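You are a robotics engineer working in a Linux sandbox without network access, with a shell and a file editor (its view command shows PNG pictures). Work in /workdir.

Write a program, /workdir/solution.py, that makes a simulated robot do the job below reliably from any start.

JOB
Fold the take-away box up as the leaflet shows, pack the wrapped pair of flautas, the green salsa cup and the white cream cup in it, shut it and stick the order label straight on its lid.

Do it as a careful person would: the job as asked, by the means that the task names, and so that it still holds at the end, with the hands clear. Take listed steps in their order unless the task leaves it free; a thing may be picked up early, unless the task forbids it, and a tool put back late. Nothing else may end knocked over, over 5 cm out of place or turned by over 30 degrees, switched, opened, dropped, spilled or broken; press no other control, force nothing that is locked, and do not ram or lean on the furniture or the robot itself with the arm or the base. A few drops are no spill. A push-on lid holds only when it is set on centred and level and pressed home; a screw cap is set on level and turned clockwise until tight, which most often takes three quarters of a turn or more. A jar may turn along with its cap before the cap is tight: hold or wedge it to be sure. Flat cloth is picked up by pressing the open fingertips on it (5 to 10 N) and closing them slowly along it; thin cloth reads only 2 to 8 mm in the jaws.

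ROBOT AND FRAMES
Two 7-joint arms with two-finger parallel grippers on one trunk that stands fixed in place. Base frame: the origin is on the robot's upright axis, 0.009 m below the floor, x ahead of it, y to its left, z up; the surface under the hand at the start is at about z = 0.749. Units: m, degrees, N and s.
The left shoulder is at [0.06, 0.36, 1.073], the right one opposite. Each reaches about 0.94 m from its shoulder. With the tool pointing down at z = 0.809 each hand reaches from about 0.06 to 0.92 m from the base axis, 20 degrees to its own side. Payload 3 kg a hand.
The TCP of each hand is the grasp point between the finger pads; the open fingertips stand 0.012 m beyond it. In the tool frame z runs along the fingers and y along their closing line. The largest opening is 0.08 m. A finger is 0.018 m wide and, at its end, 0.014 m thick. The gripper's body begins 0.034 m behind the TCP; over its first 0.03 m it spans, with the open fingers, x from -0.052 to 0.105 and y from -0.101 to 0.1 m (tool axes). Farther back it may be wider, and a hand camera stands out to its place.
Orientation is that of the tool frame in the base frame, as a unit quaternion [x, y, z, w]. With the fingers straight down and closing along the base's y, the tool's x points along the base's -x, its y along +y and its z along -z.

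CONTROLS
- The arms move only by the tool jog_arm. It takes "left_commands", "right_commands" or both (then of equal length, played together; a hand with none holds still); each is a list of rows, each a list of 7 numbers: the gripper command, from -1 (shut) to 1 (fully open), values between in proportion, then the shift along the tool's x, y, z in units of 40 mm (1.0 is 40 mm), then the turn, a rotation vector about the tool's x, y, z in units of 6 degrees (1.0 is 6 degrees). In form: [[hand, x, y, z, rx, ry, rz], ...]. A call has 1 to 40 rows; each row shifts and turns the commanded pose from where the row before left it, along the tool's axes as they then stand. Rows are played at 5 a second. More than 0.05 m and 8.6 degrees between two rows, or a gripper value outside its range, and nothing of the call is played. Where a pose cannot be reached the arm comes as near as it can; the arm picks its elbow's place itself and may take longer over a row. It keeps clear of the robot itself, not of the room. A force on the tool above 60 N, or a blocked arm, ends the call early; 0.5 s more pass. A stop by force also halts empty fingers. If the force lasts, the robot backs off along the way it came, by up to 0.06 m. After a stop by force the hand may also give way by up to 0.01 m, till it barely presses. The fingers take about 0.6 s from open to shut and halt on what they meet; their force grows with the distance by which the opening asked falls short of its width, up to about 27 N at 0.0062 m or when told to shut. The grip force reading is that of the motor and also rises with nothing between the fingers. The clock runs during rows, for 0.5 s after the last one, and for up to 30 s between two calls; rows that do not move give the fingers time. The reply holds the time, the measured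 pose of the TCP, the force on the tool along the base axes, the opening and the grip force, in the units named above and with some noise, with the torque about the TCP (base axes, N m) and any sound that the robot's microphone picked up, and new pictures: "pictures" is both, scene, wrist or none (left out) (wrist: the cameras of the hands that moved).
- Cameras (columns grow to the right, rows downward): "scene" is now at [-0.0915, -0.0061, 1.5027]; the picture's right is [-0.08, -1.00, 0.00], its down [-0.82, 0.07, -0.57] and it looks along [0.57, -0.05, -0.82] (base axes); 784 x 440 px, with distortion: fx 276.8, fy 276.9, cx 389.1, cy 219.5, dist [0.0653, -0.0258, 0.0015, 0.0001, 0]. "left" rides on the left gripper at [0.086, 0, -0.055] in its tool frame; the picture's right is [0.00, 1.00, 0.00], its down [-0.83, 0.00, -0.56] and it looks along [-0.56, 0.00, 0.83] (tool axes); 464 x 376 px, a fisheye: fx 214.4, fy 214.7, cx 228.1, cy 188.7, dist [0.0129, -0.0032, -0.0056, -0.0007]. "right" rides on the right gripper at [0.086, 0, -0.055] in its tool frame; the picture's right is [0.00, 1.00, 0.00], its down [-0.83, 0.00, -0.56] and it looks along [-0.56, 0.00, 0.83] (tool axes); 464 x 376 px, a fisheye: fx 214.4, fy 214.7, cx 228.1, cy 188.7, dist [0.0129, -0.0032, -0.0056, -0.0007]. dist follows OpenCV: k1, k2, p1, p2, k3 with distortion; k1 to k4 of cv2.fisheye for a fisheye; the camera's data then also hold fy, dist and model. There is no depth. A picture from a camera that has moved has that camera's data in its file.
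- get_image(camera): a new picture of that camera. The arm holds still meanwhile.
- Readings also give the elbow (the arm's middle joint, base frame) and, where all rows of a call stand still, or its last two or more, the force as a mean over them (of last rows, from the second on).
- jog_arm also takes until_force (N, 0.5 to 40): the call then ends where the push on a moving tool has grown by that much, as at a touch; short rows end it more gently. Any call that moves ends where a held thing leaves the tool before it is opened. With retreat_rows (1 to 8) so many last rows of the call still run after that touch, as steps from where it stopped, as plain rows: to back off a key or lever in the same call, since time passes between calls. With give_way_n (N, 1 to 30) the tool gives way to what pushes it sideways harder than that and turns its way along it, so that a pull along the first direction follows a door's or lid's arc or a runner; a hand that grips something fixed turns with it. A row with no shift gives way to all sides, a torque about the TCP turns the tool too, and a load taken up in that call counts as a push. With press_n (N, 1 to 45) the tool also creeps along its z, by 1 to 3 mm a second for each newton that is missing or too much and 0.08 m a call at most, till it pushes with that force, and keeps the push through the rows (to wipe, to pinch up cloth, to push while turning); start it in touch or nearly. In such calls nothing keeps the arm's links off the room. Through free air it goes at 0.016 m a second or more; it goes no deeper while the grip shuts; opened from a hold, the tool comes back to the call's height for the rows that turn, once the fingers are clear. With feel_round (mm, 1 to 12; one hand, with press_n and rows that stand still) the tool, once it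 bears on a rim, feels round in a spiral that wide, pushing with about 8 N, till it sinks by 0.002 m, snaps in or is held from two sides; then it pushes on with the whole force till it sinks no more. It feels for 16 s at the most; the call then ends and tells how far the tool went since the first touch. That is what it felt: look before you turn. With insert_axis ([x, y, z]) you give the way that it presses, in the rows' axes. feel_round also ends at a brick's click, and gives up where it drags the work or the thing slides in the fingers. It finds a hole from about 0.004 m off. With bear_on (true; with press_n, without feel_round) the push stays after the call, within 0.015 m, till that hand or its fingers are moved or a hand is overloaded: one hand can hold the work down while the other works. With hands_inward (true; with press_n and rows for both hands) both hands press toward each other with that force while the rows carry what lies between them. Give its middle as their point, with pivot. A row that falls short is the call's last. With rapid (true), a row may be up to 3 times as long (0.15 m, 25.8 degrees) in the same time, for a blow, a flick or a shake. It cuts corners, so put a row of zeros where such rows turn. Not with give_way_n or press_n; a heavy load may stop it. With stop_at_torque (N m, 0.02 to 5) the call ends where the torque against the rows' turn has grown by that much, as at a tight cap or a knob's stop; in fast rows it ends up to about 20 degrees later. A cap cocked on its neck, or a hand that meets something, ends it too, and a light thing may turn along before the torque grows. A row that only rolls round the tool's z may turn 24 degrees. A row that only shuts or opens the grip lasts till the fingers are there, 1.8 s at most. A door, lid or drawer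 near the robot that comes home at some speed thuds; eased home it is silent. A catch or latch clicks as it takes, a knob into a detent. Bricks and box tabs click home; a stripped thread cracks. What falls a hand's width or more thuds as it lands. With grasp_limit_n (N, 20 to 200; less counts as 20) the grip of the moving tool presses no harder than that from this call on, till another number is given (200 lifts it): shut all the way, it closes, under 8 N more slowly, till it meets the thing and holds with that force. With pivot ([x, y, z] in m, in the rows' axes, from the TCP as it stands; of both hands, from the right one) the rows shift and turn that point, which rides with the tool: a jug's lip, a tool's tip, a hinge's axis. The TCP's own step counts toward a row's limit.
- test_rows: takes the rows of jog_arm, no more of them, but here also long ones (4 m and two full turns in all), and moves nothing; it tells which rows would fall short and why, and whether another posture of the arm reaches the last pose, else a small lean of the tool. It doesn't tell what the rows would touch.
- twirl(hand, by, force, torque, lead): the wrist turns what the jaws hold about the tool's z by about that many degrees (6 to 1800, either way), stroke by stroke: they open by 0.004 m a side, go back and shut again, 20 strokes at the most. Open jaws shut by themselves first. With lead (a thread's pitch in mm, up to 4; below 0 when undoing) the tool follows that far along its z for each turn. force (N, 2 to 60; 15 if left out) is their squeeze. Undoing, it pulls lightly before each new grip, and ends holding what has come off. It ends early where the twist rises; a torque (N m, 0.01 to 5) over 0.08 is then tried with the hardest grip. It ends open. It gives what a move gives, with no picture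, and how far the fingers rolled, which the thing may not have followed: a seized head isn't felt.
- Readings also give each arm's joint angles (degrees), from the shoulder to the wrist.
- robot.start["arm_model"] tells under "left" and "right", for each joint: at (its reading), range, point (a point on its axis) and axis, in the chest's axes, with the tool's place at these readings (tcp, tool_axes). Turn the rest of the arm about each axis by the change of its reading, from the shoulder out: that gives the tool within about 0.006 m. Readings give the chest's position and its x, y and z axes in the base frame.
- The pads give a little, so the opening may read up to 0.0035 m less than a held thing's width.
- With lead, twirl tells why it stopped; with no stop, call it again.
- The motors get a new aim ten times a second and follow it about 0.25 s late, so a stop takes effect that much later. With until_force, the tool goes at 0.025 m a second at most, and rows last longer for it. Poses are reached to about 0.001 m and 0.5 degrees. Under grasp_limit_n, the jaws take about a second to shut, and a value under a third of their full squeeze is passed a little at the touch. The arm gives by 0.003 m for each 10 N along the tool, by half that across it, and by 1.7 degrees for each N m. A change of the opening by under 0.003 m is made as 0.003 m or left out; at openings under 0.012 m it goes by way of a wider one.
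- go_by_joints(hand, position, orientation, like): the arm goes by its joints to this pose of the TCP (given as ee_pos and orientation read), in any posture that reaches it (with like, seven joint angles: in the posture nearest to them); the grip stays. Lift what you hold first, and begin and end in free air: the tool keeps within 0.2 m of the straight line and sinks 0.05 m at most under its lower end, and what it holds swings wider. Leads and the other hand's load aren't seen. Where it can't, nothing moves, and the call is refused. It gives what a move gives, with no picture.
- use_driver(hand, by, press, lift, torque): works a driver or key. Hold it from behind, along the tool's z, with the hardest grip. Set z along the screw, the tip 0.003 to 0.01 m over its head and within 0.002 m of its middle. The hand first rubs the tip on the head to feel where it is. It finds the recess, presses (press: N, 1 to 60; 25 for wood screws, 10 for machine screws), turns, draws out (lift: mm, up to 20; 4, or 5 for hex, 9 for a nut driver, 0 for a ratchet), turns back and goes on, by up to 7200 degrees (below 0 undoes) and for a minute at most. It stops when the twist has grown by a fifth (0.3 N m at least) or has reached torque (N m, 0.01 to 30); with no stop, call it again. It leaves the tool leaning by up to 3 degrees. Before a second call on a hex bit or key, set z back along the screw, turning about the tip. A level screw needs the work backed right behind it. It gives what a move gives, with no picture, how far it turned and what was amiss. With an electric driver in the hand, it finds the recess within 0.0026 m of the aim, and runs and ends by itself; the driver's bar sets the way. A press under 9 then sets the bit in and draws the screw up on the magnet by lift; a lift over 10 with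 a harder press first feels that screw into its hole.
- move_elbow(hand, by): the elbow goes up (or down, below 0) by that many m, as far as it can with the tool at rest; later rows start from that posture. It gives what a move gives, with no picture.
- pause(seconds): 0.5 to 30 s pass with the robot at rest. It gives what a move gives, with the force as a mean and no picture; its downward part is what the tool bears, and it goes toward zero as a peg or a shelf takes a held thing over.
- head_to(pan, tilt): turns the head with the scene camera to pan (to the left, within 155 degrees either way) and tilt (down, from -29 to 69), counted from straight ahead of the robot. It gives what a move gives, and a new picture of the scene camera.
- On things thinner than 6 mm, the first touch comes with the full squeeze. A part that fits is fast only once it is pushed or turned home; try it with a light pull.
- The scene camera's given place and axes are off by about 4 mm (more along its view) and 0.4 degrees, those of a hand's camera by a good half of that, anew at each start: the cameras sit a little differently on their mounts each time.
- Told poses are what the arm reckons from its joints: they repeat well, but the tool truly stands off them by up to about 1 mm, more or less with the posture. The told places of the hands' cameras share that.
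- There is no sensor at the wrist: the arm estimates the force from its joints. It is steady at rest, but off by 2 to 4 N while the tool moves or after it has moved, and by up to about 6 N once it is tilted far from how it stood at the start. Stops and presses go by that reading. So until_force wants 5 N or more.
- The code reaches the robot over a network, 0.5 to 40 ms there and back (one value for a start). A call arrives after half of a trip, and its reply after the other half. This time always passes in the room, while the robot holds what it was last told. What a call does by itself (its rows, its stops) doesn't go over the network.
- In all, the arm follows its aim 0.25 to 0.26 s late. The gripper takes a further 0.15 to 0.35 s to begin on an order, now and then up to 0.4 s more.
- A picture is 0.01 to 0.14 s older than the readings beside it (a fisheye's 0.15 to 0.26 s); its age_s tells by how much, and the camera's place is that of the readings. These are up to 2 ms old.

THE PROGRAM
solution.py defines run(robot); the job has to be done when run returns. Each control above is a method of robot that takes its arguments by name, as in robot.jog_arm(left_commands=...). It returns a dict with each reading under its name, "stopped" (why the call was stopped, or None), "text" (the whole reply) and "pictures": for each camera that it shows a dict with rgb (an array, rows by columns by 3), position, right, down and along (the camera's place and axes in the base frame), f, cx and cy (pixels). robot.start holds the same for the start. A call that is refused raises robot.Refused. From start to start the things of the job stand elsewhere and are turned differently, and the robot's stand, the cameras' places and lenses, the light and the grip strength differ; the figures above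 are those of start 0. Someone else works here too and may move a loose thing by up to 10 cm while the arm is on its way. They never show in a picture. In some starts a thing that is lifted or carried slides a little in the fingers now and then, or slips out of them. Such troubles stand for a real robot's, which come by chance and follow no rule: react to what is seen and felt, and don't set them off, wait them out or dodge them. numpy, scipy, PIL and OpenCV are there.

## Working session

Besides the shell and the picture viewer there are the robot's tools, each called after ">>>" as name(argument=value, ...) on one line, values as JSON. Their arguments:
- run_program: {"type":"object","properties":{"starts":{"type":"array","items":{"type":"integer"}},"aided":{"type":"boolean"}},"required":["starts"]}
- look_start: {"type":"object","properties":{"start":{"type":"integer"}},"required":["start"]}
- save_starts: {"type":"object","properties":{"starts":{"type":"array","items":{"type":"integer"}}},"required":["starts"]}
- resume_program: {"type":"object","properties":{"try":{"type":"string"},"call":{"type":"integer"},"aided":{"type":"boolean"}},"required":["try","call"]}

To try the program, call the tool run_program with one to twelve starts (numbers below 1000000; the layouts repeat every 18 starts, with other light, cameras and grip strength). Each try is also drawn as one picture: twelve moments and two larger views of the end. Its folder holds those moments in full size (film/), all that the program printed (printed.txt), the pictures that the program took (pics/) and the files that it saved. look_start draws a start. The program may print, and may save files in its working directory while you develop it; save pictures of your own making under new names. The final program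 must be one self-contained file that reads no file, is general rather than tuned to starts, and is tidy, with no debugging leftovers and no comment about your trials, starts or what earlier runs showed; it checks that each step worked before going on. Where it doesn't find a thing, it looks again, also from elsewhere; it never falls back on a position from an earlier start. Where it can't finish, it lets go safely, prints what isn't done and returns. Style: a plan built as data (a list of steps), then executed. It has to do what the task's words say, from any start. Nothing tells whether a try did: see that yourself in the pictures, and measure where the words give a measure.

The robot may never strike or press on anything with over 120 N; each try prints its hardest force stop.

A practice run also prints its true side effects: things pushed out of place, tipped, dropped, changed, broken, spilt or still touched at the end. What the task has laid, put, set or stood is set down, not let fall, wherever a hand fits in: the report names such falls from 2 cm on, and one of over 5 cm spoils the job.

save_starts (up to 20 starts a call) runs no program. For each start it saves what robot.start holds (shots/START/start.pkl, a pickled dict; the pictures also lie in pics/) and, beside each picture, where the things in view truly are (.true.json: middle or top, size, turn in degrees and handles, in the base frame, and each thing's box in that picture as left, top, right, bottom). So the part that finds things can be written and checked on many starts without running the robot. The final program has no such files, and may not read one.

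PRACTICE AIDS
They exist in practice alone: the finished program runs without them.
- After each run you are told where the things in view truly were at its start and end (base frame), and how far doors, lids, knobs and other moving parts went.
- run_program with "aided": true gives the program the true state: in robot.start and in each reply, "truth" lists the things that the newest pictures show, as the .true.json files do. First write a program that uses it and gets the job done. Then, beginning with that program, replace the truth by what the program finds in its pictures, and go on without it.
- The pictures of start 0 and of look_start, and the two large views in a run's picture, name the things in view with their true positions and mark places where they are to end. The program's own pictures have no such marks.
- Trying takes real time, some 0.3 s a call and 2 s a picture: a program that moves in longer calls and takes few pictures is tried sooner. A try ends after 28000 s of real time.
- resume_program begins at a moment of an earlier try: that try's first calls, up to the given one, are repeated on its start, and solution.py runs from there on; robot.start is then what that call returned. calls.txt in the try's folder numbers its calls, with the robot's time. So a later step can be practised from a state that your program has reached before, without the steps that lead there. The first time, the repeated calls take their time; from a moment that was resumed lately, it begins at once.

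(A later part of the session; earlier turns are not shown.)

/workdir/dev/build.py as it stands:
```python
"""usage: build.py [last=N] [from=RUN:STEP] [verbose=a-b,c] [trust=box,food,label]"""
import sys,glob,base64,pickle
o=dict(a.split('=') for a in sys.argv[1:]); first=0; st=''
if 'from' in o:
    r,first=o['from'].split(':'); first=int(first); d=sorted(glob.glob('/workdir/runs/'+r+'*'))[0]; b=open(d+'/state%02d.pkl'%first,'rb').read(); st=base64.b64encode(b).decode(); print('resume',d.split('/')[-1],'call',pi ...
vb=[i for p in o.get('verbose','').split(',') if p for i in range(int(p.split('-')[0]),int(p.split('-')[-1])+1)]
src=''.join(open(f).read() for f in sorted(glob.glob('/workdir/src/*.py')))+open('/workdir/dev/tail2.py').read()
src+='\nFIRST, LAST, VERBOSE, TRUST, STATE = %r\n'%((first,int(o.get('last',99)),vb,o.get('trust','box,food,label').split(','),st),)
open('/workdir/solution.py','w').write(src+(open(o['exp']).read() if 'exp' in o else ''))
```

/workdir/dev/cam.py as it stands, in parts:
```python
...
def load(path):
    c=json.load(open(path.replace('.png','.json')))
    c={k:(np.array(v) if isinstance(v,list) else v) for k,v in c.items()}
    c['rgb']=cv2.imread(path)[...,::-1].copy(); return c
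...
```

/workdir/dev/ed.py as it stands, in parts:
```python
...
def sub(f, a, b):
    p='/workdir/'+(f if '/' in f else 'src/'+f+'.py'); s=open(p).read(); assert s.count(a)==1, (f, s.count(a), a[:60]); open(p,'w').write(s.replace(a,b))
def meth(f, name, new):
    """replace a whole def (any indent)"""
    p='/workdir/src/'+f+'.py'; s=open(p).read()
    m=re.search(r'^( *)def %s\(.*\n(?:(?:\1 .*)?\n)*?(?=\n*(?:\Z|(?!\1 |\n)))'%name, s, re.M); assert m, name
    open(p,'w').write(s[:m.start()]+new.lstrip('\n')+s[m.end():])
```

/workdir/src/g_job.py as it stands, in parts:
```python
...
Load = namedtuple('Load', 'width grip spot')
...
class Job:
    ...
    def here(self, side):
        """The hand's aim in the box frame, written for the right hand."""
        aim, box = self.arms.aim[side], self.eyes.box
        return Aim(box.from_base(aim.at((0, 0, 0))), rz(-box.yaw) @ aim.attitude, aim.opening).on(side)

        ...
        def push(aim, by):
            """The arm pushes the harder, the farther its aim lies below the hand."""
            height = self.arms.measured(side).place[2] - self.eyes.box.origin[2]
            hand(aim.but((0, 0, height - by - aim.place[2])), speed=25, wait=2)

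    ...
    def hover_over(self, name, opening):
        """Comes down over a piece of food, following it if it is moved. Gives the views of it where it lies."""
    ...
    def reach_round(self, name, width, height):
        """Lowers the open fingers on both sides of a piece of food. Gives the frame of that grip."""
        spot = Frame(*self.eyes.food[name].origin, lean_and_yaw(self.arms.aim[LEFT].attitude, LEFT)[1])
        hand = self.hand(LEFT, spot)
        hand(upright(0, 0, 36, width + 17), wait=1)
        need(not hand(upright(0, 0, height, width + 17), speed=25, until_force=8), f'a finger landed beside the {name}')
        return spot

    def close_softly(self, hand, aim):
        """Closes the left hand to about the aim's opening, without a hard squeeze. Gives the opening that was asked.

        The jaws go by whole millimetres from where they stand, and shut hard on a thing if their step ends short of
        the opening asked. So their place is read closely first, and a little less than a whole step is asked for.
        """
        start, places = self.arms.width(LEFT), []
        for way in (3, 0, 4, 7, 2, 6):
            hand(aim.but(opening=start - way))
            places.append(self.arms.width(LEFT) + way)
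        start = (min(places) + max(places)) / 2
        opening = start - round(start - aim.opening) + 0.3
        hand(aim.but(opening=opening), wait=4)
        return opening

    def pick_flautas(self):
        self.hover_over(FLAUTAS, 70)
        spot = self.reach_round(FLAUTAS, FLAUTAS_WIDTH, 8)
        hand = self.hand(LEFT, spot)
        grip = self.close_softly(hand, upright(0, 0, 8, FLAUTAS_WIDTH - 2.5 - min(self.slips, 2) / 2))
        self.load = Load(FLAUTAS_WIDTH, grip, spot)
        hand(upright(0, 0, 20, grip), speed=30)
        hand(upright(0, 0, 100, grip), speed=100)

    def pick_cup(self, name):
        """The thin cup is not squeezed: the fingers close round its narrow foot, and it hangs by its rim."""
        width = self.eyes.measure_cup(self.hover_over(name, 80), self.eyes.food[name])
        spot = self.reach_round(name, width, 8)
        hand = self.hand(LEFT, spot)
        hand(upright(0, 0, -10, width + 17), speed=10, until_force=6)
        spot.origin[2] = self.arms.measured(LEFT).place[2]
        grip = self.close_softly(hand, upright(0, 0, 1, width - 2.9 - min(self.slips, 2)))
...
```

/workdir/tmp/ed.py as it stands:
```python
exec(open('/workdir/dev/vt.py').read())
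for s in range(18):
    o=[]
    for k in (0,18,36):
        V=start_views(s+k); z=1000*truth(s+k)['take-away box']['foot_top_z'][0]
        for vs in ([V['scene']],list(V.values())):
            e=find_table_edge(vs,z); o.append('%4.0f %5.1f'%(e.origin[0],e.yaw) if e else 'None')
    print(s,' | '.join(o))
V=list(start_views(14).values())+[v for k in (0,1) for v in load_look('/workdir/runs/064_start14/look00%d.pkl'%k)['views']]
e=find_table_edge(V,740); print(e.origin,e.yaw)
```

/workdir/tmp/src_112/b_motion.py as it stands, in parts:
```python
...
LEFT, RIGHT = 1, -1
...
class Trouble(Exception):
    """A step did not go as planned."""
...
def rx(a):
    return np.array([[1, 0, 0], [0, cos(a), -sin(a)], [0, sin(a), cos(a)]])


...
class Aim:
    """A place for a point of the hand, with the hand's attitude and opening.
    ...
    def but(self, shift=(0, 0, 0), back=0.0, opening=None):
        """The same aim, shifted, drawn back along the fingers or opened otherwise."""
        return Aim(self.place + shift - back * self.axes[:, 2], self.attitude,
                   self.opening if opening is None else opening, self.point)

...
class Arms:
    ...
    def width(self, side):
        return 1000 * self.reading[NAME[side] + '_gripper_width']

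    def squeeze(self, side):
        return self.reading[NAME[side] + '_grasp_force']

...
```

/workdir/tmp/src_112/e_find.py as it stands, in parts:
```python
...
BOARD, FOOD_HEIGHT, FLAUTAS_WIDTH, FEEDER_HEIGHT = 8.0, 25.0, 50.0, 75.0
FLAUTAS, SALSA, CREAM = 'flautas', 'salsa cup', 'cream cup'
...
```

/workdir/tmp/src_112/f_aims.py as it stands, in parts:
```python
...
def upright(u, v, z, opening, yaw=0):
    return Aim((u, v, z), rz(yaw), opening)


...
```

```bash
cd /workdir && sed -n 292,422p src/g_job.py
```

```text
        self.move({side: [round_side_flap(40, 20)], -side: [grip]}, speed=60)
        hand(round_side_flap(58, 12), round_side_flap(75, 8), round_side_flap(90, 3), speed=80, wait=6)
        hand(astride_side(-100, 100, 25), speed=35)
        hand(astride_side(-72, 96, 45), astride_side(-60, 82, 55), speed=80, wait=6)

    def square_first_side(self):
        """The far finger pulls the back wall upright; the side wall, pressed against its edge, keeps it so."""
        hand = self.hand(RIGHT)
        hand(astride_side(-150, 110, 55), astride_side(-175, 130, 45), at_side_wall(0, -215, 130, 38, 80), speed=150)
        hand(at_side_wall(20, -200, 66, 39, 80), at_side_wall(20, -170, 28, 46, 80), speed=80)
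        hand(at_side_wall(20, -142, 29, 52, 80, 3), at_side_wall(20, -128, 41, 59, 80, 6),
             at_side_wall(20, -103, 49, 66, 80, 11), at_side_wall(-18, -102, 50, 66, 80, 10), speed=60)
        hand(at_side_wall(-19, -91, 50, 66, 80, 4), at_side_wall(-18, -93, 50, 60, 80, -9), speed=20)
        hand(at_side_wall(-18, -93, 50, 50, 46, -9), speed=30, ease=True, wait=1)
        hand(at_side_wall(-18, -93, 50, 45, 46, -10, 40), astride_side(-93, 50, 45), astride_side(-93, 50, 28),
             astride_side(-93, 49, 12), astride_side(-93, 46, 2), speed=40)

    def stand_second_side(self):
        hand, other, grip = self.hand(LEFT), self.hand(RIGHT), self.here(RIGHT)
        hand(astride_side(-150, 110, 55), astride_side(-250, 125, 25), speed=150)
        hand(astride_side(-250, 58, 25), astride_side(-200, 58, 32), astride_side(-160, 58, 45), speed=80)
        hand(astride_side(-130, 50, 45), astride_side(-100, 50, 45), astride_side(-100, 37, 38), speed=40)
        other(grip.but(opening=36), wait=3)
        other(Aim((-20, -100, 75), rx(15), 36), ASIDE, speed=100)
        hand(astride_side(-100, 38, 20), speed=30)

    def lock_side(self, side, v):
        """Folds the inner wall down against the outer one and presses its tabs into the floor."""
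        def pads(lean, width, z=28):
            return astride_side(v + 18 * sin(lean), z, lean, width)

        def push(aim, by):
            """The arm pushes the harder, the farther its aim lies below the hand."""
            height = self.arms.measured(side).place[2] - self.eyes.box.origin[2]
            hand(aim.but((0, 0, height - by - aim.place[2])), speed=25, wait=2)

        hand, locked = self.hand(side), self.arms.clicks + 2
        tight, loose = pads(-3.5, 10, 12).but(opening=8), pads(-2, 12).but(opening=13)
        hand(astride_side(v, 36, 3, 42), pads(0, 29, 25), speed=25, ease=True)
        for _ in range(3):
            # The tabs catch on the floor; the hand's turn back toward upright lifts them over it.
            hand(pads(-4, 28, 27), pads(-8, 27), pads(-8, 17), speed=15, ease=True, wait=1)
            hand(pads(-8, 13).but(opening=8), wait=3)
            hand(*[pads(*pose).but(opening=8) for pose in ((-6.5, 12), (-5, 11), (-3.5, 10))], wait=3)
            if self.arms.width(side) > 10.5:
                hand(*[pads(lean, 10).but(opening=8) for lean in (-1, 2, 5, 5, 1, -3.5)], wait=2)
            if self.arms.width(side) < 11:
                hand(tight, speed=15, wait=1)
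                # Pinched tightly, the tabs may miss their slots. The fingers open only under a light push.
                for aim, by in ((tight, 13), (tight, 5), (loose, 5), (loose, 10)):
                    if self.arms.clicks < locked:
                        push(aim, by)
                push(self.here(side), 0)
            hand(pads(0, 24, 25), speed=30, ease=True, wait=1)
            if self.arms.clicks >= locked:
                break
        need(self.arms.clicks >= locked, f'the {NAME[side]} tabs did not click in')
        self.eyes.creases.update({f'{NAME[side]} {part}': 90 for part in ('front ear', 'back ear', 'outer', 'top', 'inner')},
                                 back=89)

    def change_hands(self):
        left, right, grip = self.hand(LEFT), self.hand(RIGHT), HOLDS[LEFT][0]
        along = self.here(RIGHT).place[0] - grip.place[0]
        right(grip.but((along, 0, 0), opening=20), grip.but(opening=20), speed=60)
        right(grip, wait=3)
        self.holds(RIGHT, 7, 12, 'the side wall')
        self.holder, free = RIGHT, self.here(LEFT).but(opening=50)
        left(free, wait=2)
        left(free.but(back=70), free.but((0, -50, 20), back=70))
        self.eyes.box = self.roomy_place(self.work_x, OVER_BOARD, WALL_GRIP)
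        right(grip, speed=60)
        self.arms.settle_arm(LEFT, self.eyes.box.aim(at_ear(-88, -145, 140, 35).on(LEFT)), [10, 0, 8, 155, 90, 30, 15])
        self.see_box([LEFT], 'lid')

    # ---- the lid

    def clamp(self, side):
        hand, grip = self.hand(side), round_side_wall(28)
        self.see_box(NAME, 'lid')
        hand(grip.but((0, -70, 100)), grip.but((0, 0, 60)))
        need(not self.box_moved(*NAME), 'the box has been moved')
        hand(grip, speed=60)
        hand(grip.but(opening=0), wait=3)
        self.holds(side, 7, 12, 'the side wall')
        self.holder = side

    def unclamp(self, side):
        hand, free = self.hand(side), self.here(side).but(opening=26)
        self.holder = None
        hand(free, wait=3)
        hand(free.but((-3, 0, 60)), speed=120)
        self.stand_by(side, ASIDE)

    def fold_wing(self, side):
        hand = self.hand(side)
        hand(at_wing(40, -190, 140), at_wing(88, -160), speed=200)
        hand(at_wing(86, -127), speed=80)
        hand(*[at_wing(*spot) for spot in ((55, -123), (40, -109), (27, -90), (18, -75), (23, -61), (26, -57))],
             speed=50, wait=14)
        hand(at_wing(15, -80), at_wing(15, -150, 115), speed=100)
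        self.stand_by(side, ASIDE)
        self.eyes.creases[f'{NAME[side]} wing'] = 82
        self.see_box([side], 'lid', f'{NAME[side]} wing')
        need(self.eyes.creases[f'{NAME[side]} wing'] > 65, 'the wing does not stay in')

    def fold_tuck(self):
        """Bends the tuck flap while it swings the lid back, out of the way of the packing hand."""
        hand, lid = self.hand(LEFT), self.eyes.creases['lid'] - 1
        hand(round_tuck(lid, 0, 50).but((0, -160, 50)), round_tuck(lid, 0, 50).but(back=50))
        hand(round_tuck(lid, 0, 50), speed=80)
        self.pinch(LEFT, round_tuck(lid, 0), 'the tuck flap')
        hand(*[round_tuck(*pose) for pose in ((-15, 15), (-30, 35), (-45, 55), (-60, 75), (-75, 95), (-90, 112), (-102, 125))],
             speed=70, wait=14)
        hand(round_tuck(-88, 108), round_tuck(-74, 90), round_tuck(-60, 72), speed=80)
        hand(round_tuck(-60, 72, 30), wait=3)
        hand(round_tuck(-60, 72, 30).but(back=50), speed=100)
        self.stand_by(LEFT, BESIDE_LID)
        self.eyes.creases.update(lid=-59, tuck=70)
        self.see_box([LEFT], 'lid', 'tuck')
        need(self.eyes.creases['lid'] < -45 and self.eyes.creases['tuck'] > 45, 'the lid does not stay back')

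    def raise_lid(self):
        hand, start = self.hand(LEFT), self.eyes.creases['lid'] - 10
        hand(upright(60, -200, 230, 60, 20), behind_lid(start).but((12, 0, 120)))
        hand(behind_lid(start).but((12, 0, 0)), speed=100)
        hand(*map(behind_lid, np.linspace(start, 0, 6)), speed=80, wait=10)
        hand(behind_lid(-15), behind_lid(-30), behind_lid(-45), behind_lid(-45).but((0, 0, 80)), speed=120)
        self.stand_by(LEFT, BESIDE_LID)
        self.eyes.creases['lid'] = -24
        self.see_box([LEFT], 'lid', 'tuck')
```

```bash
cd /workdir; cat tmp/e124.py; cat dev/tail2.py | head -120
```

```text
def probe(job):
    A = job.arms; v = 30
    job.pick_cup(SALSA)
    hand, (width, grip, _) = job.hand(LEFT), job.load
    def show(tag):
        job.robot.T = {}; job.robot.get_image(camera='left'); t = job.robot.T.get('green salsa cup')
        log('   >', tag, 'w %.1f' % A.width(LEFT), t and (job.eyes.box.from_base(1000 * np.array(t['centre'])), t['tilt']), A.force(LEFT))
    down = Aim((-24, v + 4 * np.sign(v), 12.5), rx(9 * np.sign(v)), grip)
    hand(upright(-30, -200, 108, grip), upright(-24, v, 100, grip), speed=150)
    job.box_moved(RIGHT)
    hand(upright(-24, v, 40, grip), speed=60)
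    hand(down, speed=20, until_force=8)
    down = job.here(LEFT)
    hand(down.but(opening=width + 7), wait=4); show('open')
    job.robot.get_image(camera='right')
    for lean, z in ((6, 16), (3, 19), (0, 22), (-3, 26), (-6, 29), (-9, 33), (-12, 36), (-15, 40), (-20, 46)):
        hand(Aim((-24, 34, z), rx(lean), width + 7), speed=30); show(lean)
PLAN[27] = step('probe', probe)


# ---- dev only
import pickle, base64, copy, traceback
np.set_printoptions(precision=1, suppress=True, linewidth=200)
LOG = open('log.txt', 'w')
CUR = [0, '']
def log(*a): print(*a, file=LOG, flush=True)
def short(n): return ''.join(w[0] for w in n.split()[2:]).upper()
TRUE_NAME = {FLAUTAS: 'wrapped pair of flautas', SALSA: 'green salsa cup', CREAM: 'white cream cup'}
CREASE = {'front': 'FW', 'back': 'BW', 'lid': 'L', 'tuck': 'TF', **{f'{s} {p}': s[0].upper() + c for s in ('left', 'right') for p, c in
          (('front ear', 'FE'), ('back ear', 'BE'), ('wing', 'LW'), ('outer', 'OW'), ('top', 'WT'), ('inner', 'IW'))}}
class Spy:
    def __init__(s, r): s.r = r; s.n = 0; s.T = {}; s.all = {t['name']: t for t in r.start.get('truth', [])}; s.start = r.start; s.Refused = r.Refused; s.fake = type(r).__name__ == 'Fake'
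    def __getattr__(s, k):
        def f(**kw):
            s.n += 1; o = getattr(s.r, k)(**kw)
            if k == 'go_by_joints': log('   by joints', kw['hand'], fmt(o[kw['hand'] + '_joint angles']), o['stopped'])
            if k == 'get_image': s.T.update({t['name']: t for t in o.get('truth', [])}); s.all.update(s.T)
            return o
        return f
def fmt(a): return '[' + ' '.join('%.0f' % x for x in a) + ']'
def true_box(T, near):
    b = T.get('take-away box'); ang = {short(t['name']): t['now'] for t in T.values() if 'now' in t}
    F = None
    if b and b['tilt'] < 5: F = Frame(*1000 * np.array(b['centre'][:2]), near.origin[2], near.yaw + wrap(b['yaw'] + 90 - near.yaw, 180))
    for n, off in (('front wall', (-61.5, 0)), ('back wall', (61.5, 0)), ('right outer wall', (0, -98.3)), ('left outer wall', (0, 98.3))):
        t = T.get('take-away box ' + n)
        if t and not F and not b:
            yaw = near.yaw + wrap(np.degrees(np.arctan2(t['axis'][1], t['axis'][0])) - near.yaw, 90)
            F = Frame(*(1000 * np.array(t['pivot'][:2]) - rz(yaw)[:2, :2] @ off), near.origin[2], yaw)
    l = T.get('take-away box lid')
    if F and l and 'BW' not in ang:
        d = F.from_base(1000 * np.array(l['pivot'])); ang['BW'] = np.degrees(np.arctan2(d[2] - 1.3, d[0] - 61.5))
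    for n in ('left', 'right'):
        e = T.get('take-away box %s back ear' % n)
        if F and e and 'BW' not in ang:
            d = F.from_base(1000 * np.array(e['centre'])); ang['BW'] = np.degrees(np.arctan2(d[2] - 1.3, d[0] - 61.5) - np.arctan2(27.5 * sin(e['now']), 30.7))
    return F, ang
def state_line(T, F):
    if F is None: return ''
    G, ang = true_box(T, F); b = T.get('take-away box'); o = []
    if b: o.append('box%s y%.0f t%s' % (fmt(F.from_base(1000 * np.array(b['centre']))), wrap(b['yaw'] + 90 - F.yaw, 180), b['tilt']))
    elif G: o.append('box~%s y%.0f' % (fmt(F.from_base(G.origin)[:2]), G.yaw - F.yaw))
    o += sorted('%s=%.0f' % kv for kv in ang.items() if abs(kv[1]) > 1.5 and (abs(kv[1] - 90) > 1.5 or kv[0] in ('BW', 'L')))
    for h in 'LR':
        if h + 'WT' in ang and h + 'IW' in ang and 'lock' in CUR[1] and (h == 'L') == ('left' in CUR[1]):
            a = np.cumsum([ang.get(h + 'OW', 90), ang[h + 'WT'], ang[h + 'IW']]); o.append('tab[%.1f %.1f]' % (98.3 + cos(a) @ (63, 6.7, 62.5), 1.3 + sin(a) @ (63, 6.7, 62.5)))
    for k, n in (*TRUE_NAME.items(), ('label', 'order label')):
        t = T.get(n)
        if t and (np.abs(F.from_base(1000 * np.array(t['centre']))[1]) < 120 or t['tilt'] > 3): o.append('%s%s y%.0f t%s' % (k[:5], fmt(F.from_base(1000 * np.array(t['centre']))), wrap(t['yaw'] + 90 - F.yaw, 180), t['tilt']))
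    return ' '.join(o)
def run(robot):
    spy = Spy(robot); job = Job(spy); A, E = job.arms, job.eyes; cur = CUR; looks = []
    if spy.fake: globals()["need"] = lambda *a: None; E.find_held_flautas = lambda *a: 0
    move0, look0, box0, food0, label0, fitl0, gauge0 = A.move, E.look, E.find_box, E.find_food, E.find_label, E.fit_label, E.gauge
    def move(paths, frame=BASE, **kw):
        try: return move0(paths, frame, **kw)
        finally:
            known = ('stops so far', 't:', 'left_', 'right_', 'chest', 'head', 'left joints', 'right joints')
            ex = ' | '.join(l[:200] for l in A.reading['text'].split('\n') if l and not l.startswith(known))
            ex = re.sub(r'the force on the tool changed by as much.*', 'TOUCH', ex); o = []
            for h, p in paths.items():
                a = frame.aim(p[-1]); m = A.measured(h); d = frame.from_base(m.at(a.point)) - p[-1].place; f = A.force(h) @ rz(frame.yaw)
                o.append('%s%s%s w%.1f%s%s' % (NAME[h][0].upper(), fmt(p[-1].place), ' d' + fmt(d) if np.abs(d).max() > 1.6 else '', A.width(h), ' g%.0f' % A.reading[NAME[h] + '_grasp_force'] if A.reading[NAME[h] + '_grasp_force'] > 2 and A.width(h) > 4 else '', ' F' + fmt(f) if np.abs(f).max() > 5 else ''))
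                print(h, list(m.place), Rotation.from_matrix(m.axes).as_quat().tolist(), list(A.reading[NAME[h] + '_joint angles']), file=open('joints.txt', 'a'))
            st = ''
            if cur[0] in VERBOSE and not spy.fake:
                spy.T = {}; spy.get_image(camera=NAME[h]); st = ':: ' + state_line(spy.T, E.box)
            log(' t%.0f' % A.reading['t'], ' '.join(o), ex, st)
    def look(*c):
        spy.T = {}
        if spy.fake: return []
        V = look0(*c); log('   look', len(looks), *c, state_line(spy.T, E.box))
        looks.append(1); hands = {n: vars(A.measured(h, A.width(h))) for h, n in NAME.items()}
        pickle.dump(dict(step=cur[:], pics={v.camera: v.lens for v in V}, hands=hands, T=spy.T, mounts=E.mounts, box=E.box and vars(E.box), creases=E.creases), open('look%03d.pkl' % (len(looks) - 1), 'wb'))
        return V
    def find_box(V, *loose, **kw):
        if spy.fake: E.creases.update({n: E.creases.get(n, 0) for n in loose}); return 0
        old = E.box; oldc = dict(E.creases); G, ang = true_box(spy.T, old)
        try: r = box0(V, *loose, **kw)
        except Trouble as e:
            log('   SIGHT FAILED', e); r = 0
            if 'box' not in TRUST: raise
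        log('   box', fmt([*E.box.origin[:2], E.box.yaw]), 'moved %.0f' % r, 'err %s' % np.r_[G.from_base(E.box.origin)[:2], E.box.yaw - G.yaw] if G else '', ' '.join('%s %.0f/%.0f' % (CREASE[n], E.creases.get(n, 0), ang.get(CREASE[n], np.nan)) for n in loose))
        if 'box' in TRUST:
            E.creases.update({n: ang.get(CREASE[n], oldc.get(n, 0)) for n in loose})
            if not G: E.box = old; r = 0
            elif G.gap(E.box) > 2: E.box = G; r = G.gap(old)
        return r
    def thing(n, z, dy=0):
        t = spy.all.get(n); return t and Frame(*1000 * np.array(t['centre'][:2]), z, t['yaw'] + dy)
    def find_food(V, name, middle, reach, *p):
        G = thing(TRUE_NAME[name], middle[2])
        if G and name != FLAUTAS: G.yaw = 0
        if spy.fake and reach == 15: return None
        if spy.fake: return G if np.linalg.norm(G.origin - middle) < 200 else Frame(*middle, 90)
        F = food0(V, name, middle, reach, *p)
        log('   ' + name, F and fmt([*F.origin[:2], F.yaw]), 'err %s' % np.r_[(F.origin - G.origin)[:2], wrap(F.yaw - G.yaw, 180)] if F and G else '')
        return G if 'food' in TRUST and G and reach != 15 else F
    def label_by(f, z):
        def g(V, *a):
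            G = thing('order label', z(*a), 90)
            if spy.fake: return G if 'press' not in cur[1] else a[0]
            F = f(V, *a); log('   label', F and fmt([*F.origin[:2], F.yaw]), 'err %s' % np.r_[(F.origin - G.origin)[:2], wrap(F.yaw - G.yaw, 180)] if F and G else '')
            return G if 'label' in TRUST and G else F
        return g
    def gauge(V, k):
        if not V: return
        gauge0(V, k); b = spy.all.get('take-away box')
        log('   gauge', np.r_[E.box.origin, E.box.yaw], 'err %s' % np.r_[E.box.origin - 1000 * np.array([*b['centre'][:2], b['foot_top_z'][0]]), wrap(E.box.yaw - b['yaw'] - 90, 180)] if b else '', E.mounts['left'], E.mounts['right'])
    board0 = E.find_board
    def find_board(V, middle, reach=160):
        t = spy.all.get('pink prep board'); G = t and thing('pink prep board', middle[2]).to_base(rectangle(*np.outer(t['size'][:2], (-500, 500)).ravel()))
        if spy.fake: return G
        F = board0(V, middle, reach); log('   board', F is not None and fmt(F.mean(0)), 'err %s' % np.linalg.norm(F[:, None] - G, axis=2).min(1) if t and F is not None else '')
        return G if t and 'food' in TRUST else F
    E.find_board = find_board
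    held0 = E.find_held_label
    def find_held_label(V, g):
```

```bash
cd /workdir && cat > tmp/p125.py <<'EOF'
exec(open('dev/ed.py').read())
sub('g_job', '''                # Pinched tightly, the tabs may miss their slots. The fingers open only under a light push.
                for aim, by in ((tight, 13), (tight, 5), (loose, 5), (loose, 10)):
                    if self.arms.clicks < locked:
                        push(aim, by)
                push(self.here(side), 0)
''', '''                push(tight, 13)
                # A second push, with a looser pinch, seats the tabs. The fingers open only under a light load.
                light = 5 if self.arms.clicks < locked else 0
                for aim, by in ((tight, light), (loose, light), (loose, 9), (loose, 0)):
                    push(aim, by)
''')
meth('g_job', 'close_softly', '''    def close_softly(self, hand, aim):
        """Closes the left hand to about the aim's opening, without a hard squeeze. Gives the opening that was asked.

        The jaws go by whole millimetres from where they stand, and shut hard on a thing if their step ends short of
        the opening asked. So the widest order that still makes them take a step is found first, in free air.
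        """
        start, extra = self.arms.width(LEFT), 0.2
        for more in (0.32, 0.16, 0.08, 0.04, 0.02):
            hand(aim.but(opening=start - 6 + extra + more))
            extra += more * (self.arms.width(LEFT) < start - 5.5)
            hand(aim.but(opening=start))
        opening = start - round(start - aim.opening) + extra - 0.03
        hand(aim.but(opening=opening), wait=4)
        return opening
''')
meth('g_job', 'pick_flautas', '''    def pick_flautas(self):
        """The soft flautas are gripped no tighter than it takes to feel them."""
        self.hover_over(FLAUTAS, 70)
        spot = self.reach_round(FLAUTAS, FLAUTAS_WIDTH, 8)
        hand = self.hand(LEFT, spot)
        for tighter in range(7):
            grip = self.close_softly(hand, upright(0, 0, 8, FLAUTAS_WIDTH - 2.7 - min(self.slips, 2) / 2 - tighter))
            if self.arms.squeeze(LEFT) > 1.2:
                break
            hand(upright(0, 0, 8, FLAUTAS_WIDTH + 17), wait=2)
        else:
            raise Trouble('the flautas were not felt')
        self.load = Load(FLAUTAS_WIDTH, grip, spot)
        hand(upright(0, 0, 20, grip), speed=30)
        hand(upright(0, 0, 100, grip), speed=100)
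''')
sub('g_job', '''        hand(down.but(opening=width + 7), wait=4)
        hand(down.but((0, 0, 28), opening=width + 7), speed=50)
''', '''        hand(down.but(opening=width + 7), wait=4)
        down = Aim(down.place - (0, 0, 2.5), rx(12 * np.sign(v)), width + 7)  # the lower finger dips clear of the rim
        hand(down, speed=20)
        hand(down.but(opening=width + 14), wait=2)
        hand(down.but(back=30, opening=width + 14), speed=50)
''')
EOF
python tmp/p125.py && cat dev/ed.py && sed -n 120,170p dev/tail2.py && python dev/build.py trust= from=118_start24:27 last=28 verbose=27-28
```

```text
import re
def sub(f, a, b):
    p='/workdir/'+(f if '/' in f else 'src/'+f+'.py'); s=open(p).read(); assert s.count(a)==1, (f, s.count(a), a[:60]); open(p,'w').write(s.replace(a,b))
def meth(f, name, new):
    """replace a whole def (any indent)"""
    p='/workdir/src/'+f+'.py'; s=open(p).read()
    m=re.search(r'^( *)def %s\(.*\n(?:(?:\1 .*)?\n)*?(?=\n*(?:\Z|(?!\1 |\n)))'%name, s, re.M); assert m, name
    open(p,'w').write(s[:m.start()]+new.lstrip('\n')+s[m.end():])
    def find_held_label(V, g):
        if spy.fake: return g
        F = held0(V, g); log('   held', F and np.r_[g.from_base(F.origin)[:2], F.yaw - g.yaw]); return F
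    E.find_held_label = find_held_label
    cup0 = E.measure_cup
    def measure_cup(V, F):
        if spy.fake: return 55
        D = cup0(V, F); t = spy.all.get('green salsa cup'); log('   cup D %.1f' % D, t and 1000 * t['size'][0], len(V)); return D
    E.measure_cup = measure_cup
    A.move, E.look, E.find_box, E.find_food, E.gauge = move, look, find_box, find_food, gauge
    E.find_label, E.fit_label = label_by(label0, lambda m, *r: m[2]), label_by(fitl0, lambda f, *a: f.origin[2])
    enc = lambda o: ('F', vars(o)) if isinstance(o, Frame) else ('A', vars(o)) if isinstance(o, Aim) else {k: enc(v) for k, v in o.items()} if isinstance(o, dict) else [enc(v) for v in o] if isinstance(o, tuple) else o
    def dec(o):
        if isinstance(o, tuple) and isinstance(o[0], str): x = object.__new__({'F': Frame, 'A': Aim}[o[0]]); vars(x).update(o[1]); return x
        return {k: dec(v) for k, v in o.items()} if isinstance(o, dict) else tuple(map(dec, o)) if isinstance(o, list) else o
    parts = lambda: [{k: enc(v) for k, v in vars(o).items() if not callable(v) and k not in ('robot', 'arms', 'eyes', 'reading', 'gauge_views')} for o in (job, A, E)]
    if STATE:
        spy.n, S = pickle.loads(base64.b64decode(STATE))
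        for o, s in zip((job, A, E), S): vars(o).update(dec(s))
    for i, P in list(enumerate(PLAN))[FIRST:LAST + 1]:
        cur[:] = i, P.what; log('== %d %s @%d' % (i, P.what, spy.n)); pickle.dump((spy.n, parts()), open('state%02d.pkl' % i, 'wb'))
        def action(*a):
            try: P.action(*a)
            except Exception as e:
                log('TROUBLE', e if isinstance(e, Trouble) else traceback.format_exc()); look('left', 'right'); raise
        try: ok = perform(job, P._replace(action=action))
        except Exception: ok = False
        if not ok: log('GAVE UP'); return
        if i == 0: log('   edge', job.edge.origin, job.edge.yaw)
    log('END', state_line(spy.all, E.box))
resume 118_start24 call 261
```

>>> resume_program(try="118_start24", call=261, aided=true)

```text
start 24: the program ran to its end; ended at 518 s after 149 calls; force stops 0; side effects: none; picture: runs/125_start24/film.png
truly, at the start (base frame, m): take-away box middle [0.438, -0.119, 0.732], turned -45.0 degrees; wrapped pair of flautas middle [0.424, 0.421, 0.753], turned -25.0 degrees; take-away box inside top [0.44, -0.116, 0.734], turned -45.0 degrees; green salsa cup middle [0.351, 0.355, 0.752], turned -25.0 degrees; white cream cup middle [0.421, 0.323, 0.752], turned -25.0 degrees; order label middle [0.381, -0.426, 0.806], turned -105.0 degrees; take-away box right back ear middle [0.589, -0.139, 0.732], turned to 0.0 degrees (shut 90.0, open 0.0); take-away box right lid wing middle [0.646, -0.064, 0.732], turned to 0.0 degrees (shut 90.0, open 0.0); take-away box right wall top middle [0.555, -0.234, 0.732], turned to 0.0 degrees (shut 90.0, open 0.0); take-away box right outer wall middle [0.53, -0.21, 0.732], turned to 0.0 degrees (shut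 90.0, open 0.0); take-away box right inner wall middle [0.58, -0.258, 0.732], turned to 0.0 degrees (shut 90.0, open 0.0); box leaflet middle [0.855, -0.06, 0.864], turned -82.0 degrees; take-away box back wall middle [0.503, -0.052, 0.732], turned to -0.0 degrees (shut 90.0, open 0.0); take-away box lid middle [0.567, 0.013, 0.732], turned to 0.0 degrees (shut 90.0, open 0.0); pink prep board middle [0.402, 0.374, 0.735], turned -25.0 degrees; striped tortilla cloth middle [0.652, 0.457, 0.749], its own corners [[0.755, 0.413, 0.735], [0.709, 0.497, 0.738], [0.602, 0.433, 0.739], [0.689, 0.45, 0.753]], 19% lying open
truly, at the end (base frame, m): take-away box middle [0.436, -0.019, 0.732], turned -89.0 degrees; wrapped pair of flautas middle [0.47, -0.02, 0.747], turned -89.0 degrees; take-away box inside top [0.44, -0.019, 0.734], turned -89.0 degrees; green salsa cup middle [0.418, -0.075, 0.746], turned 10.0 degrees; white cream cup middle [0.415, 0.011, 0.746], turned 7.0 degrees; order label middle [0.381, -0.426, 0.806], turned -105.0 degrees; take-away box left wall top middle [0.435, 0.076, 0.796], turned to 83.9 degrees (shut 90.0, open 0.0); take-away box right wall top middle [0.438, -0.114, 0.796], turned to 83.7 degrees (shut 90.0, open 0.0); take-away box left outer wall middle [0.435, 0.079, 0.764], turned to 89.6 degrees (shut 90.0, open 0.0); take-away box left inner wall middle [0.435, 0.072, 0.765], turned to 95.4 degrees (shut 90.0, open 0.0); take-away box left lid wing middle [0.537, 0.072, 0.847], turned to 82.3 degrees (shut 90.0, open 0.0); take-away box right lid wing middle [0.539, -0.108, 0.847], turned to 81.5 degrees (shut 90.0, open 0.0); take-away box right outer wall middle [0.438, -0.118, 0.764], turned to 89.6 degrees (shut 90.0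, open 0.0); take-away box right inner wall middle [0.437, -0.111, 0.765], turned to 95.6 degrees (shut 90.0, open 0.0); take-away box front wall middle [0.374, -0.02, 0.764], turned to 89.6 degrees (shut 90.0, open 0.0); label feeder middle [0.406, -0.433, 0.768], turned -105.0 degrees
truly, parts that move: take-away box right back ear turns from 90 (shut) to 0 (open) degrees: 0 at the start, 0 to 89.5 on the way, 89.5 at the end; take-away box right lid wing turns from 90 (shut) to 0 (open) degrees: 0 at the start, 0 to 81.6 on the way, 81.5 at the end; take-away box right wall top turns from 90 (shut) to 0 (open) degrees: 0 at the start, 0 to 83.7 on the way, 83.7 at the end; take-away box right outer wall turns from 90 (shut) to 0 (open) degrees: 0 at the start, 0 to 89.6 on the way, 89.6 at the end; take-away box right inner wall turns from 90 (shut) to 0 (open) degrees: 0 at the start, 0 to 95.6 on the way, 95.6 at the end; take-away box back wall turns from 90 (shut) to 0 (open) degrees: -0 at the start, -0 to 89.5 on the way, 89.5 at the end; take-away box lid turns from 90 (shut) to 0 (open) degrees: 0 at the start, -58.4 to 0 on the way, -57.9 at the end; take-away box left wall top turns from 90 (shut) to 0 (open) degrees: 83.9 at the start, 83.9 to 83.9 on the way, 83.9 at the end
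```

```bash
cd /workdir && grep -v 'look\|   box' runs/125_start24/log.txt | sed -e 's/box\[[^]]*\] y[-0-9]* t[0-9.]* //; s/[A-Z]*=[-0-9]* *//g; s/flaut\[[^]]*\] y[-0-9]* t[0-9.]* *//' | cut -c1-170
```

```text
27 pack the salsa cup @261
 t416 L[410 355 921] w80.0  :: 
   by joints left [-8 -21 10 164 6 37 -4] None
   salsa cup [353 355 0] err [ 2.2 -0.1  0. ]
   cream cup [419 324 0] err [-1.8  0.9  0. ]
 t420 L[0 0 110] w80.0  :: 
   salsa cup [351 357 0] err [0.2 1.9 0. ]
 t423 L[0 0 40] w80.0  :: 
   salsa cup [349 359 0] err [-1.8  3.9  0. ]
   cup D 57.6 58.0 2
 t425 L[0 0 36] w75.1  :: 
 t427 L[0 0 8] w75.1  :: 
 t429 L[0 0 -10] d[0 0 11] w75.1 stopped in row 6 (left hand): TOUCH :: 
 t430 L[0 0 1] w69.9  :: 
 t431 L[0 0 1] w75.1  :: 
 t432 L[0 0 1] w69.0  :: 
 t434 L[0 0 1] w75.1  :: 
 t435 L[0 0 1] w69.9  :: 
 t436 L[0 0 1] w75.1  :: 
 t437 L[0 0 1] w69.9  :: 
 t438 L[0 0 1] w75.1  :: 
 t438 L[0 0 1] w69.0  :: 
 t439 L[0 0 1] w75.1  :: 
 t441 L[0 0 1] w55.1  :: 
 t442 L[0 0 9] w55.1  :: 
 t444 L[0 0 105] w55.1  :: 
   salsa cup None 
 t448 L[-24 -30 100] w55.1  :: salsa[-20 -32 111] y-85 t0
 t451 L[-24 -30 40] w55.1  :: salsa[-21 -30 50] y-85 t0
 t453 L[-24 -34 12] w55.1  :: salsa[-21 -33 23] y-84 t9
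 t455 L[-24 -34 12] w65.0  :: salsa[-21 -33 15] y-85 t0
 t456 L[-24 -34 10] d[1 1 2] w65.0 F[-0 -0 5]  :: salsa[-21 -33 15] y-85 t0
 t457 L[-24 -34 10] d[1 -0 2] w71.6 F[1 -1 6]  :: salsa[-21 -31 15] y-85 t0
 t458 L[-24 -28 39] w71.9  :: salsa[-21 -31 15] y-85 t0
 t460 L[-24 26 40] w13.3  :: salsa[-21 -31 15] y-85 t0
 t462 L[-24 -3 22] w13.3  :: salsa[-20 -53 15] y-81 t0
 t464 L[-24 10 50] w13.3  :: salsa[-20 -53 15] y-81 t0
 t465 L[-24 10 110] w13.3  :: salsa[-20 -53 15] y-81 t0
 t466 L[0 0 130] w79.8  :: salsa[-20 -53 15] y-81 t0
   salsa cup [415 -72 0] err [-1.8  0.5  0. ]
 t469 L[-30 200 150] d[-2 0 -0] w79.8  :: salsa[-20 -53 15] y-81 t0
28 pack the cream cup @338
 t470 L[429 324 921] w79.8  :: salsa[-20 -53 15] y-81 t0
   by joints left [-22 -19 31 160 16 38 -6] None
   by joints left [-6 -18 13 160 7 37 1] None
   cream cup [420 324 0] err [-0.8  0.9  0. ]
 t476 L[0 0 110] w79.8  :: salsa[-20 -53 15] y-81 t0
   cream cup [420 325 0] err [-0.8  1.9  0. ]
 t478 L[0 0 40] w79.8  :: salsa[-20 -53 15] y-81 t0
   cream cup [419 325 0] err [-1.8  1.9  0. ]
   cup D 57.2 58.0 2
 t480 L[0 0 36] w73.7  :: salsa[-20 -53 15] y-81 t0
 t482 L[0 0 8] w73.7  :: salsa[-20 -53 15] y-81 t0
 t484 L[0 0 -10] d[0 1 11] w73.7 stopped in row 6 (left hand): TOUCH :: salsa[-20 -53 15] y-81 t0
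 t485 L[0 0 1] w68.7  :: salsa[-20 -53 15] y-81 t0
 t486 L[0 0 1] w73.7  :: salsa[-20 -53 15] y-81 t0
 t487 L[0 0 1] w67.6  :: salsa[-20 -53 15] y-81 t0
 t488 L[0 0 1] w73.7  :: salsa[-20 -53 15] y-81 t0
 t489 L[0 0 1] w67.6  :: salsa[-20 -53 15] y-81 t0
 t490 L[0 0 1] w73.7  :: salsa[-20 -53 15] y-81 t0
 t491 L[0 0 1] w67.6  :: salsa[-20 -53 15] y-81 t0
 t492 L[0 0 1] w73.7  :: salsa[-20 -53 15] y-81 t0
 t493 L[0 0 1] w68.7  :: salsa[-20 -53 15] y-81 t0
 t494 L[0 0 1] w73.7  :: salsa[-20 -53 15] y-81 t0
 t496 L[0 0 1] w54.8  :: salsa[-20 -53 15] y-81 t0
 t497 L[0 0 9] w54.8  :: salsa[-20 -53 15] y-81 t0
 t498 L[0 0 105] w54.8  :: salsa[-20 -53 15] y-81 t0
   cream cup None 
 t502 L[-24 30 100] w54.8  :: salsa[-20 -53 15] y-81 t0 cream[-21 32 110] y-84 t0
 t505 L[-24 30 40] w54.8  :: salsa[-20 -53 15] y-81 t0 cream[-22 30 50] y-84 t0
 t507 L[-24 34 12] w54.8  :: salsa[-20 -53 15] y-81 t0 cream[-21 33 22] y-84 t9
 t509 L[-24 34 12] w63.8  :: salsa[-20 -53 15] y-81 t0 cream[-21 32 15] y-85 t0
 t509 L[-24 34 10] d[0 -1 2] w63.5 F[-3 4 5]  :: salsa[-20 -53 15] y-81 t0 cream[-21 32 15] y-85 t0
 t511 L[-24 34 10] d[0 -1 3] w71.6  :: salsa[-19 -55 15] y-81 t0 cream[-21 31 15] y-84 t0
 t512 L[-24 28 39] w71.6  :: salsa[-19 -55 15] y-81 t0 cream[-21 31 15] y-84 t0
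 t514 L[-24 28 99] w71.6  :: salsa[-19 -55 15] y-81 t0 cream[-21 31 15] y-84 t0
 t514 L[0 0 130] w79.8  :: salsa[-19 -55 15] y-81 t0 cream[-21 31 15] y-84 t0
   cream cup [416 11 0] err [ 0.5 -0.3  0. ]
 t518 L[-30 200 150] w79.8  :: salsa[-19 -55 15] y-81 t0 cream[-21 31 15] y-84 t0
END salsa[-19 -55 15] y-81 t0 cream[-21 31 15] y-84 t0
```

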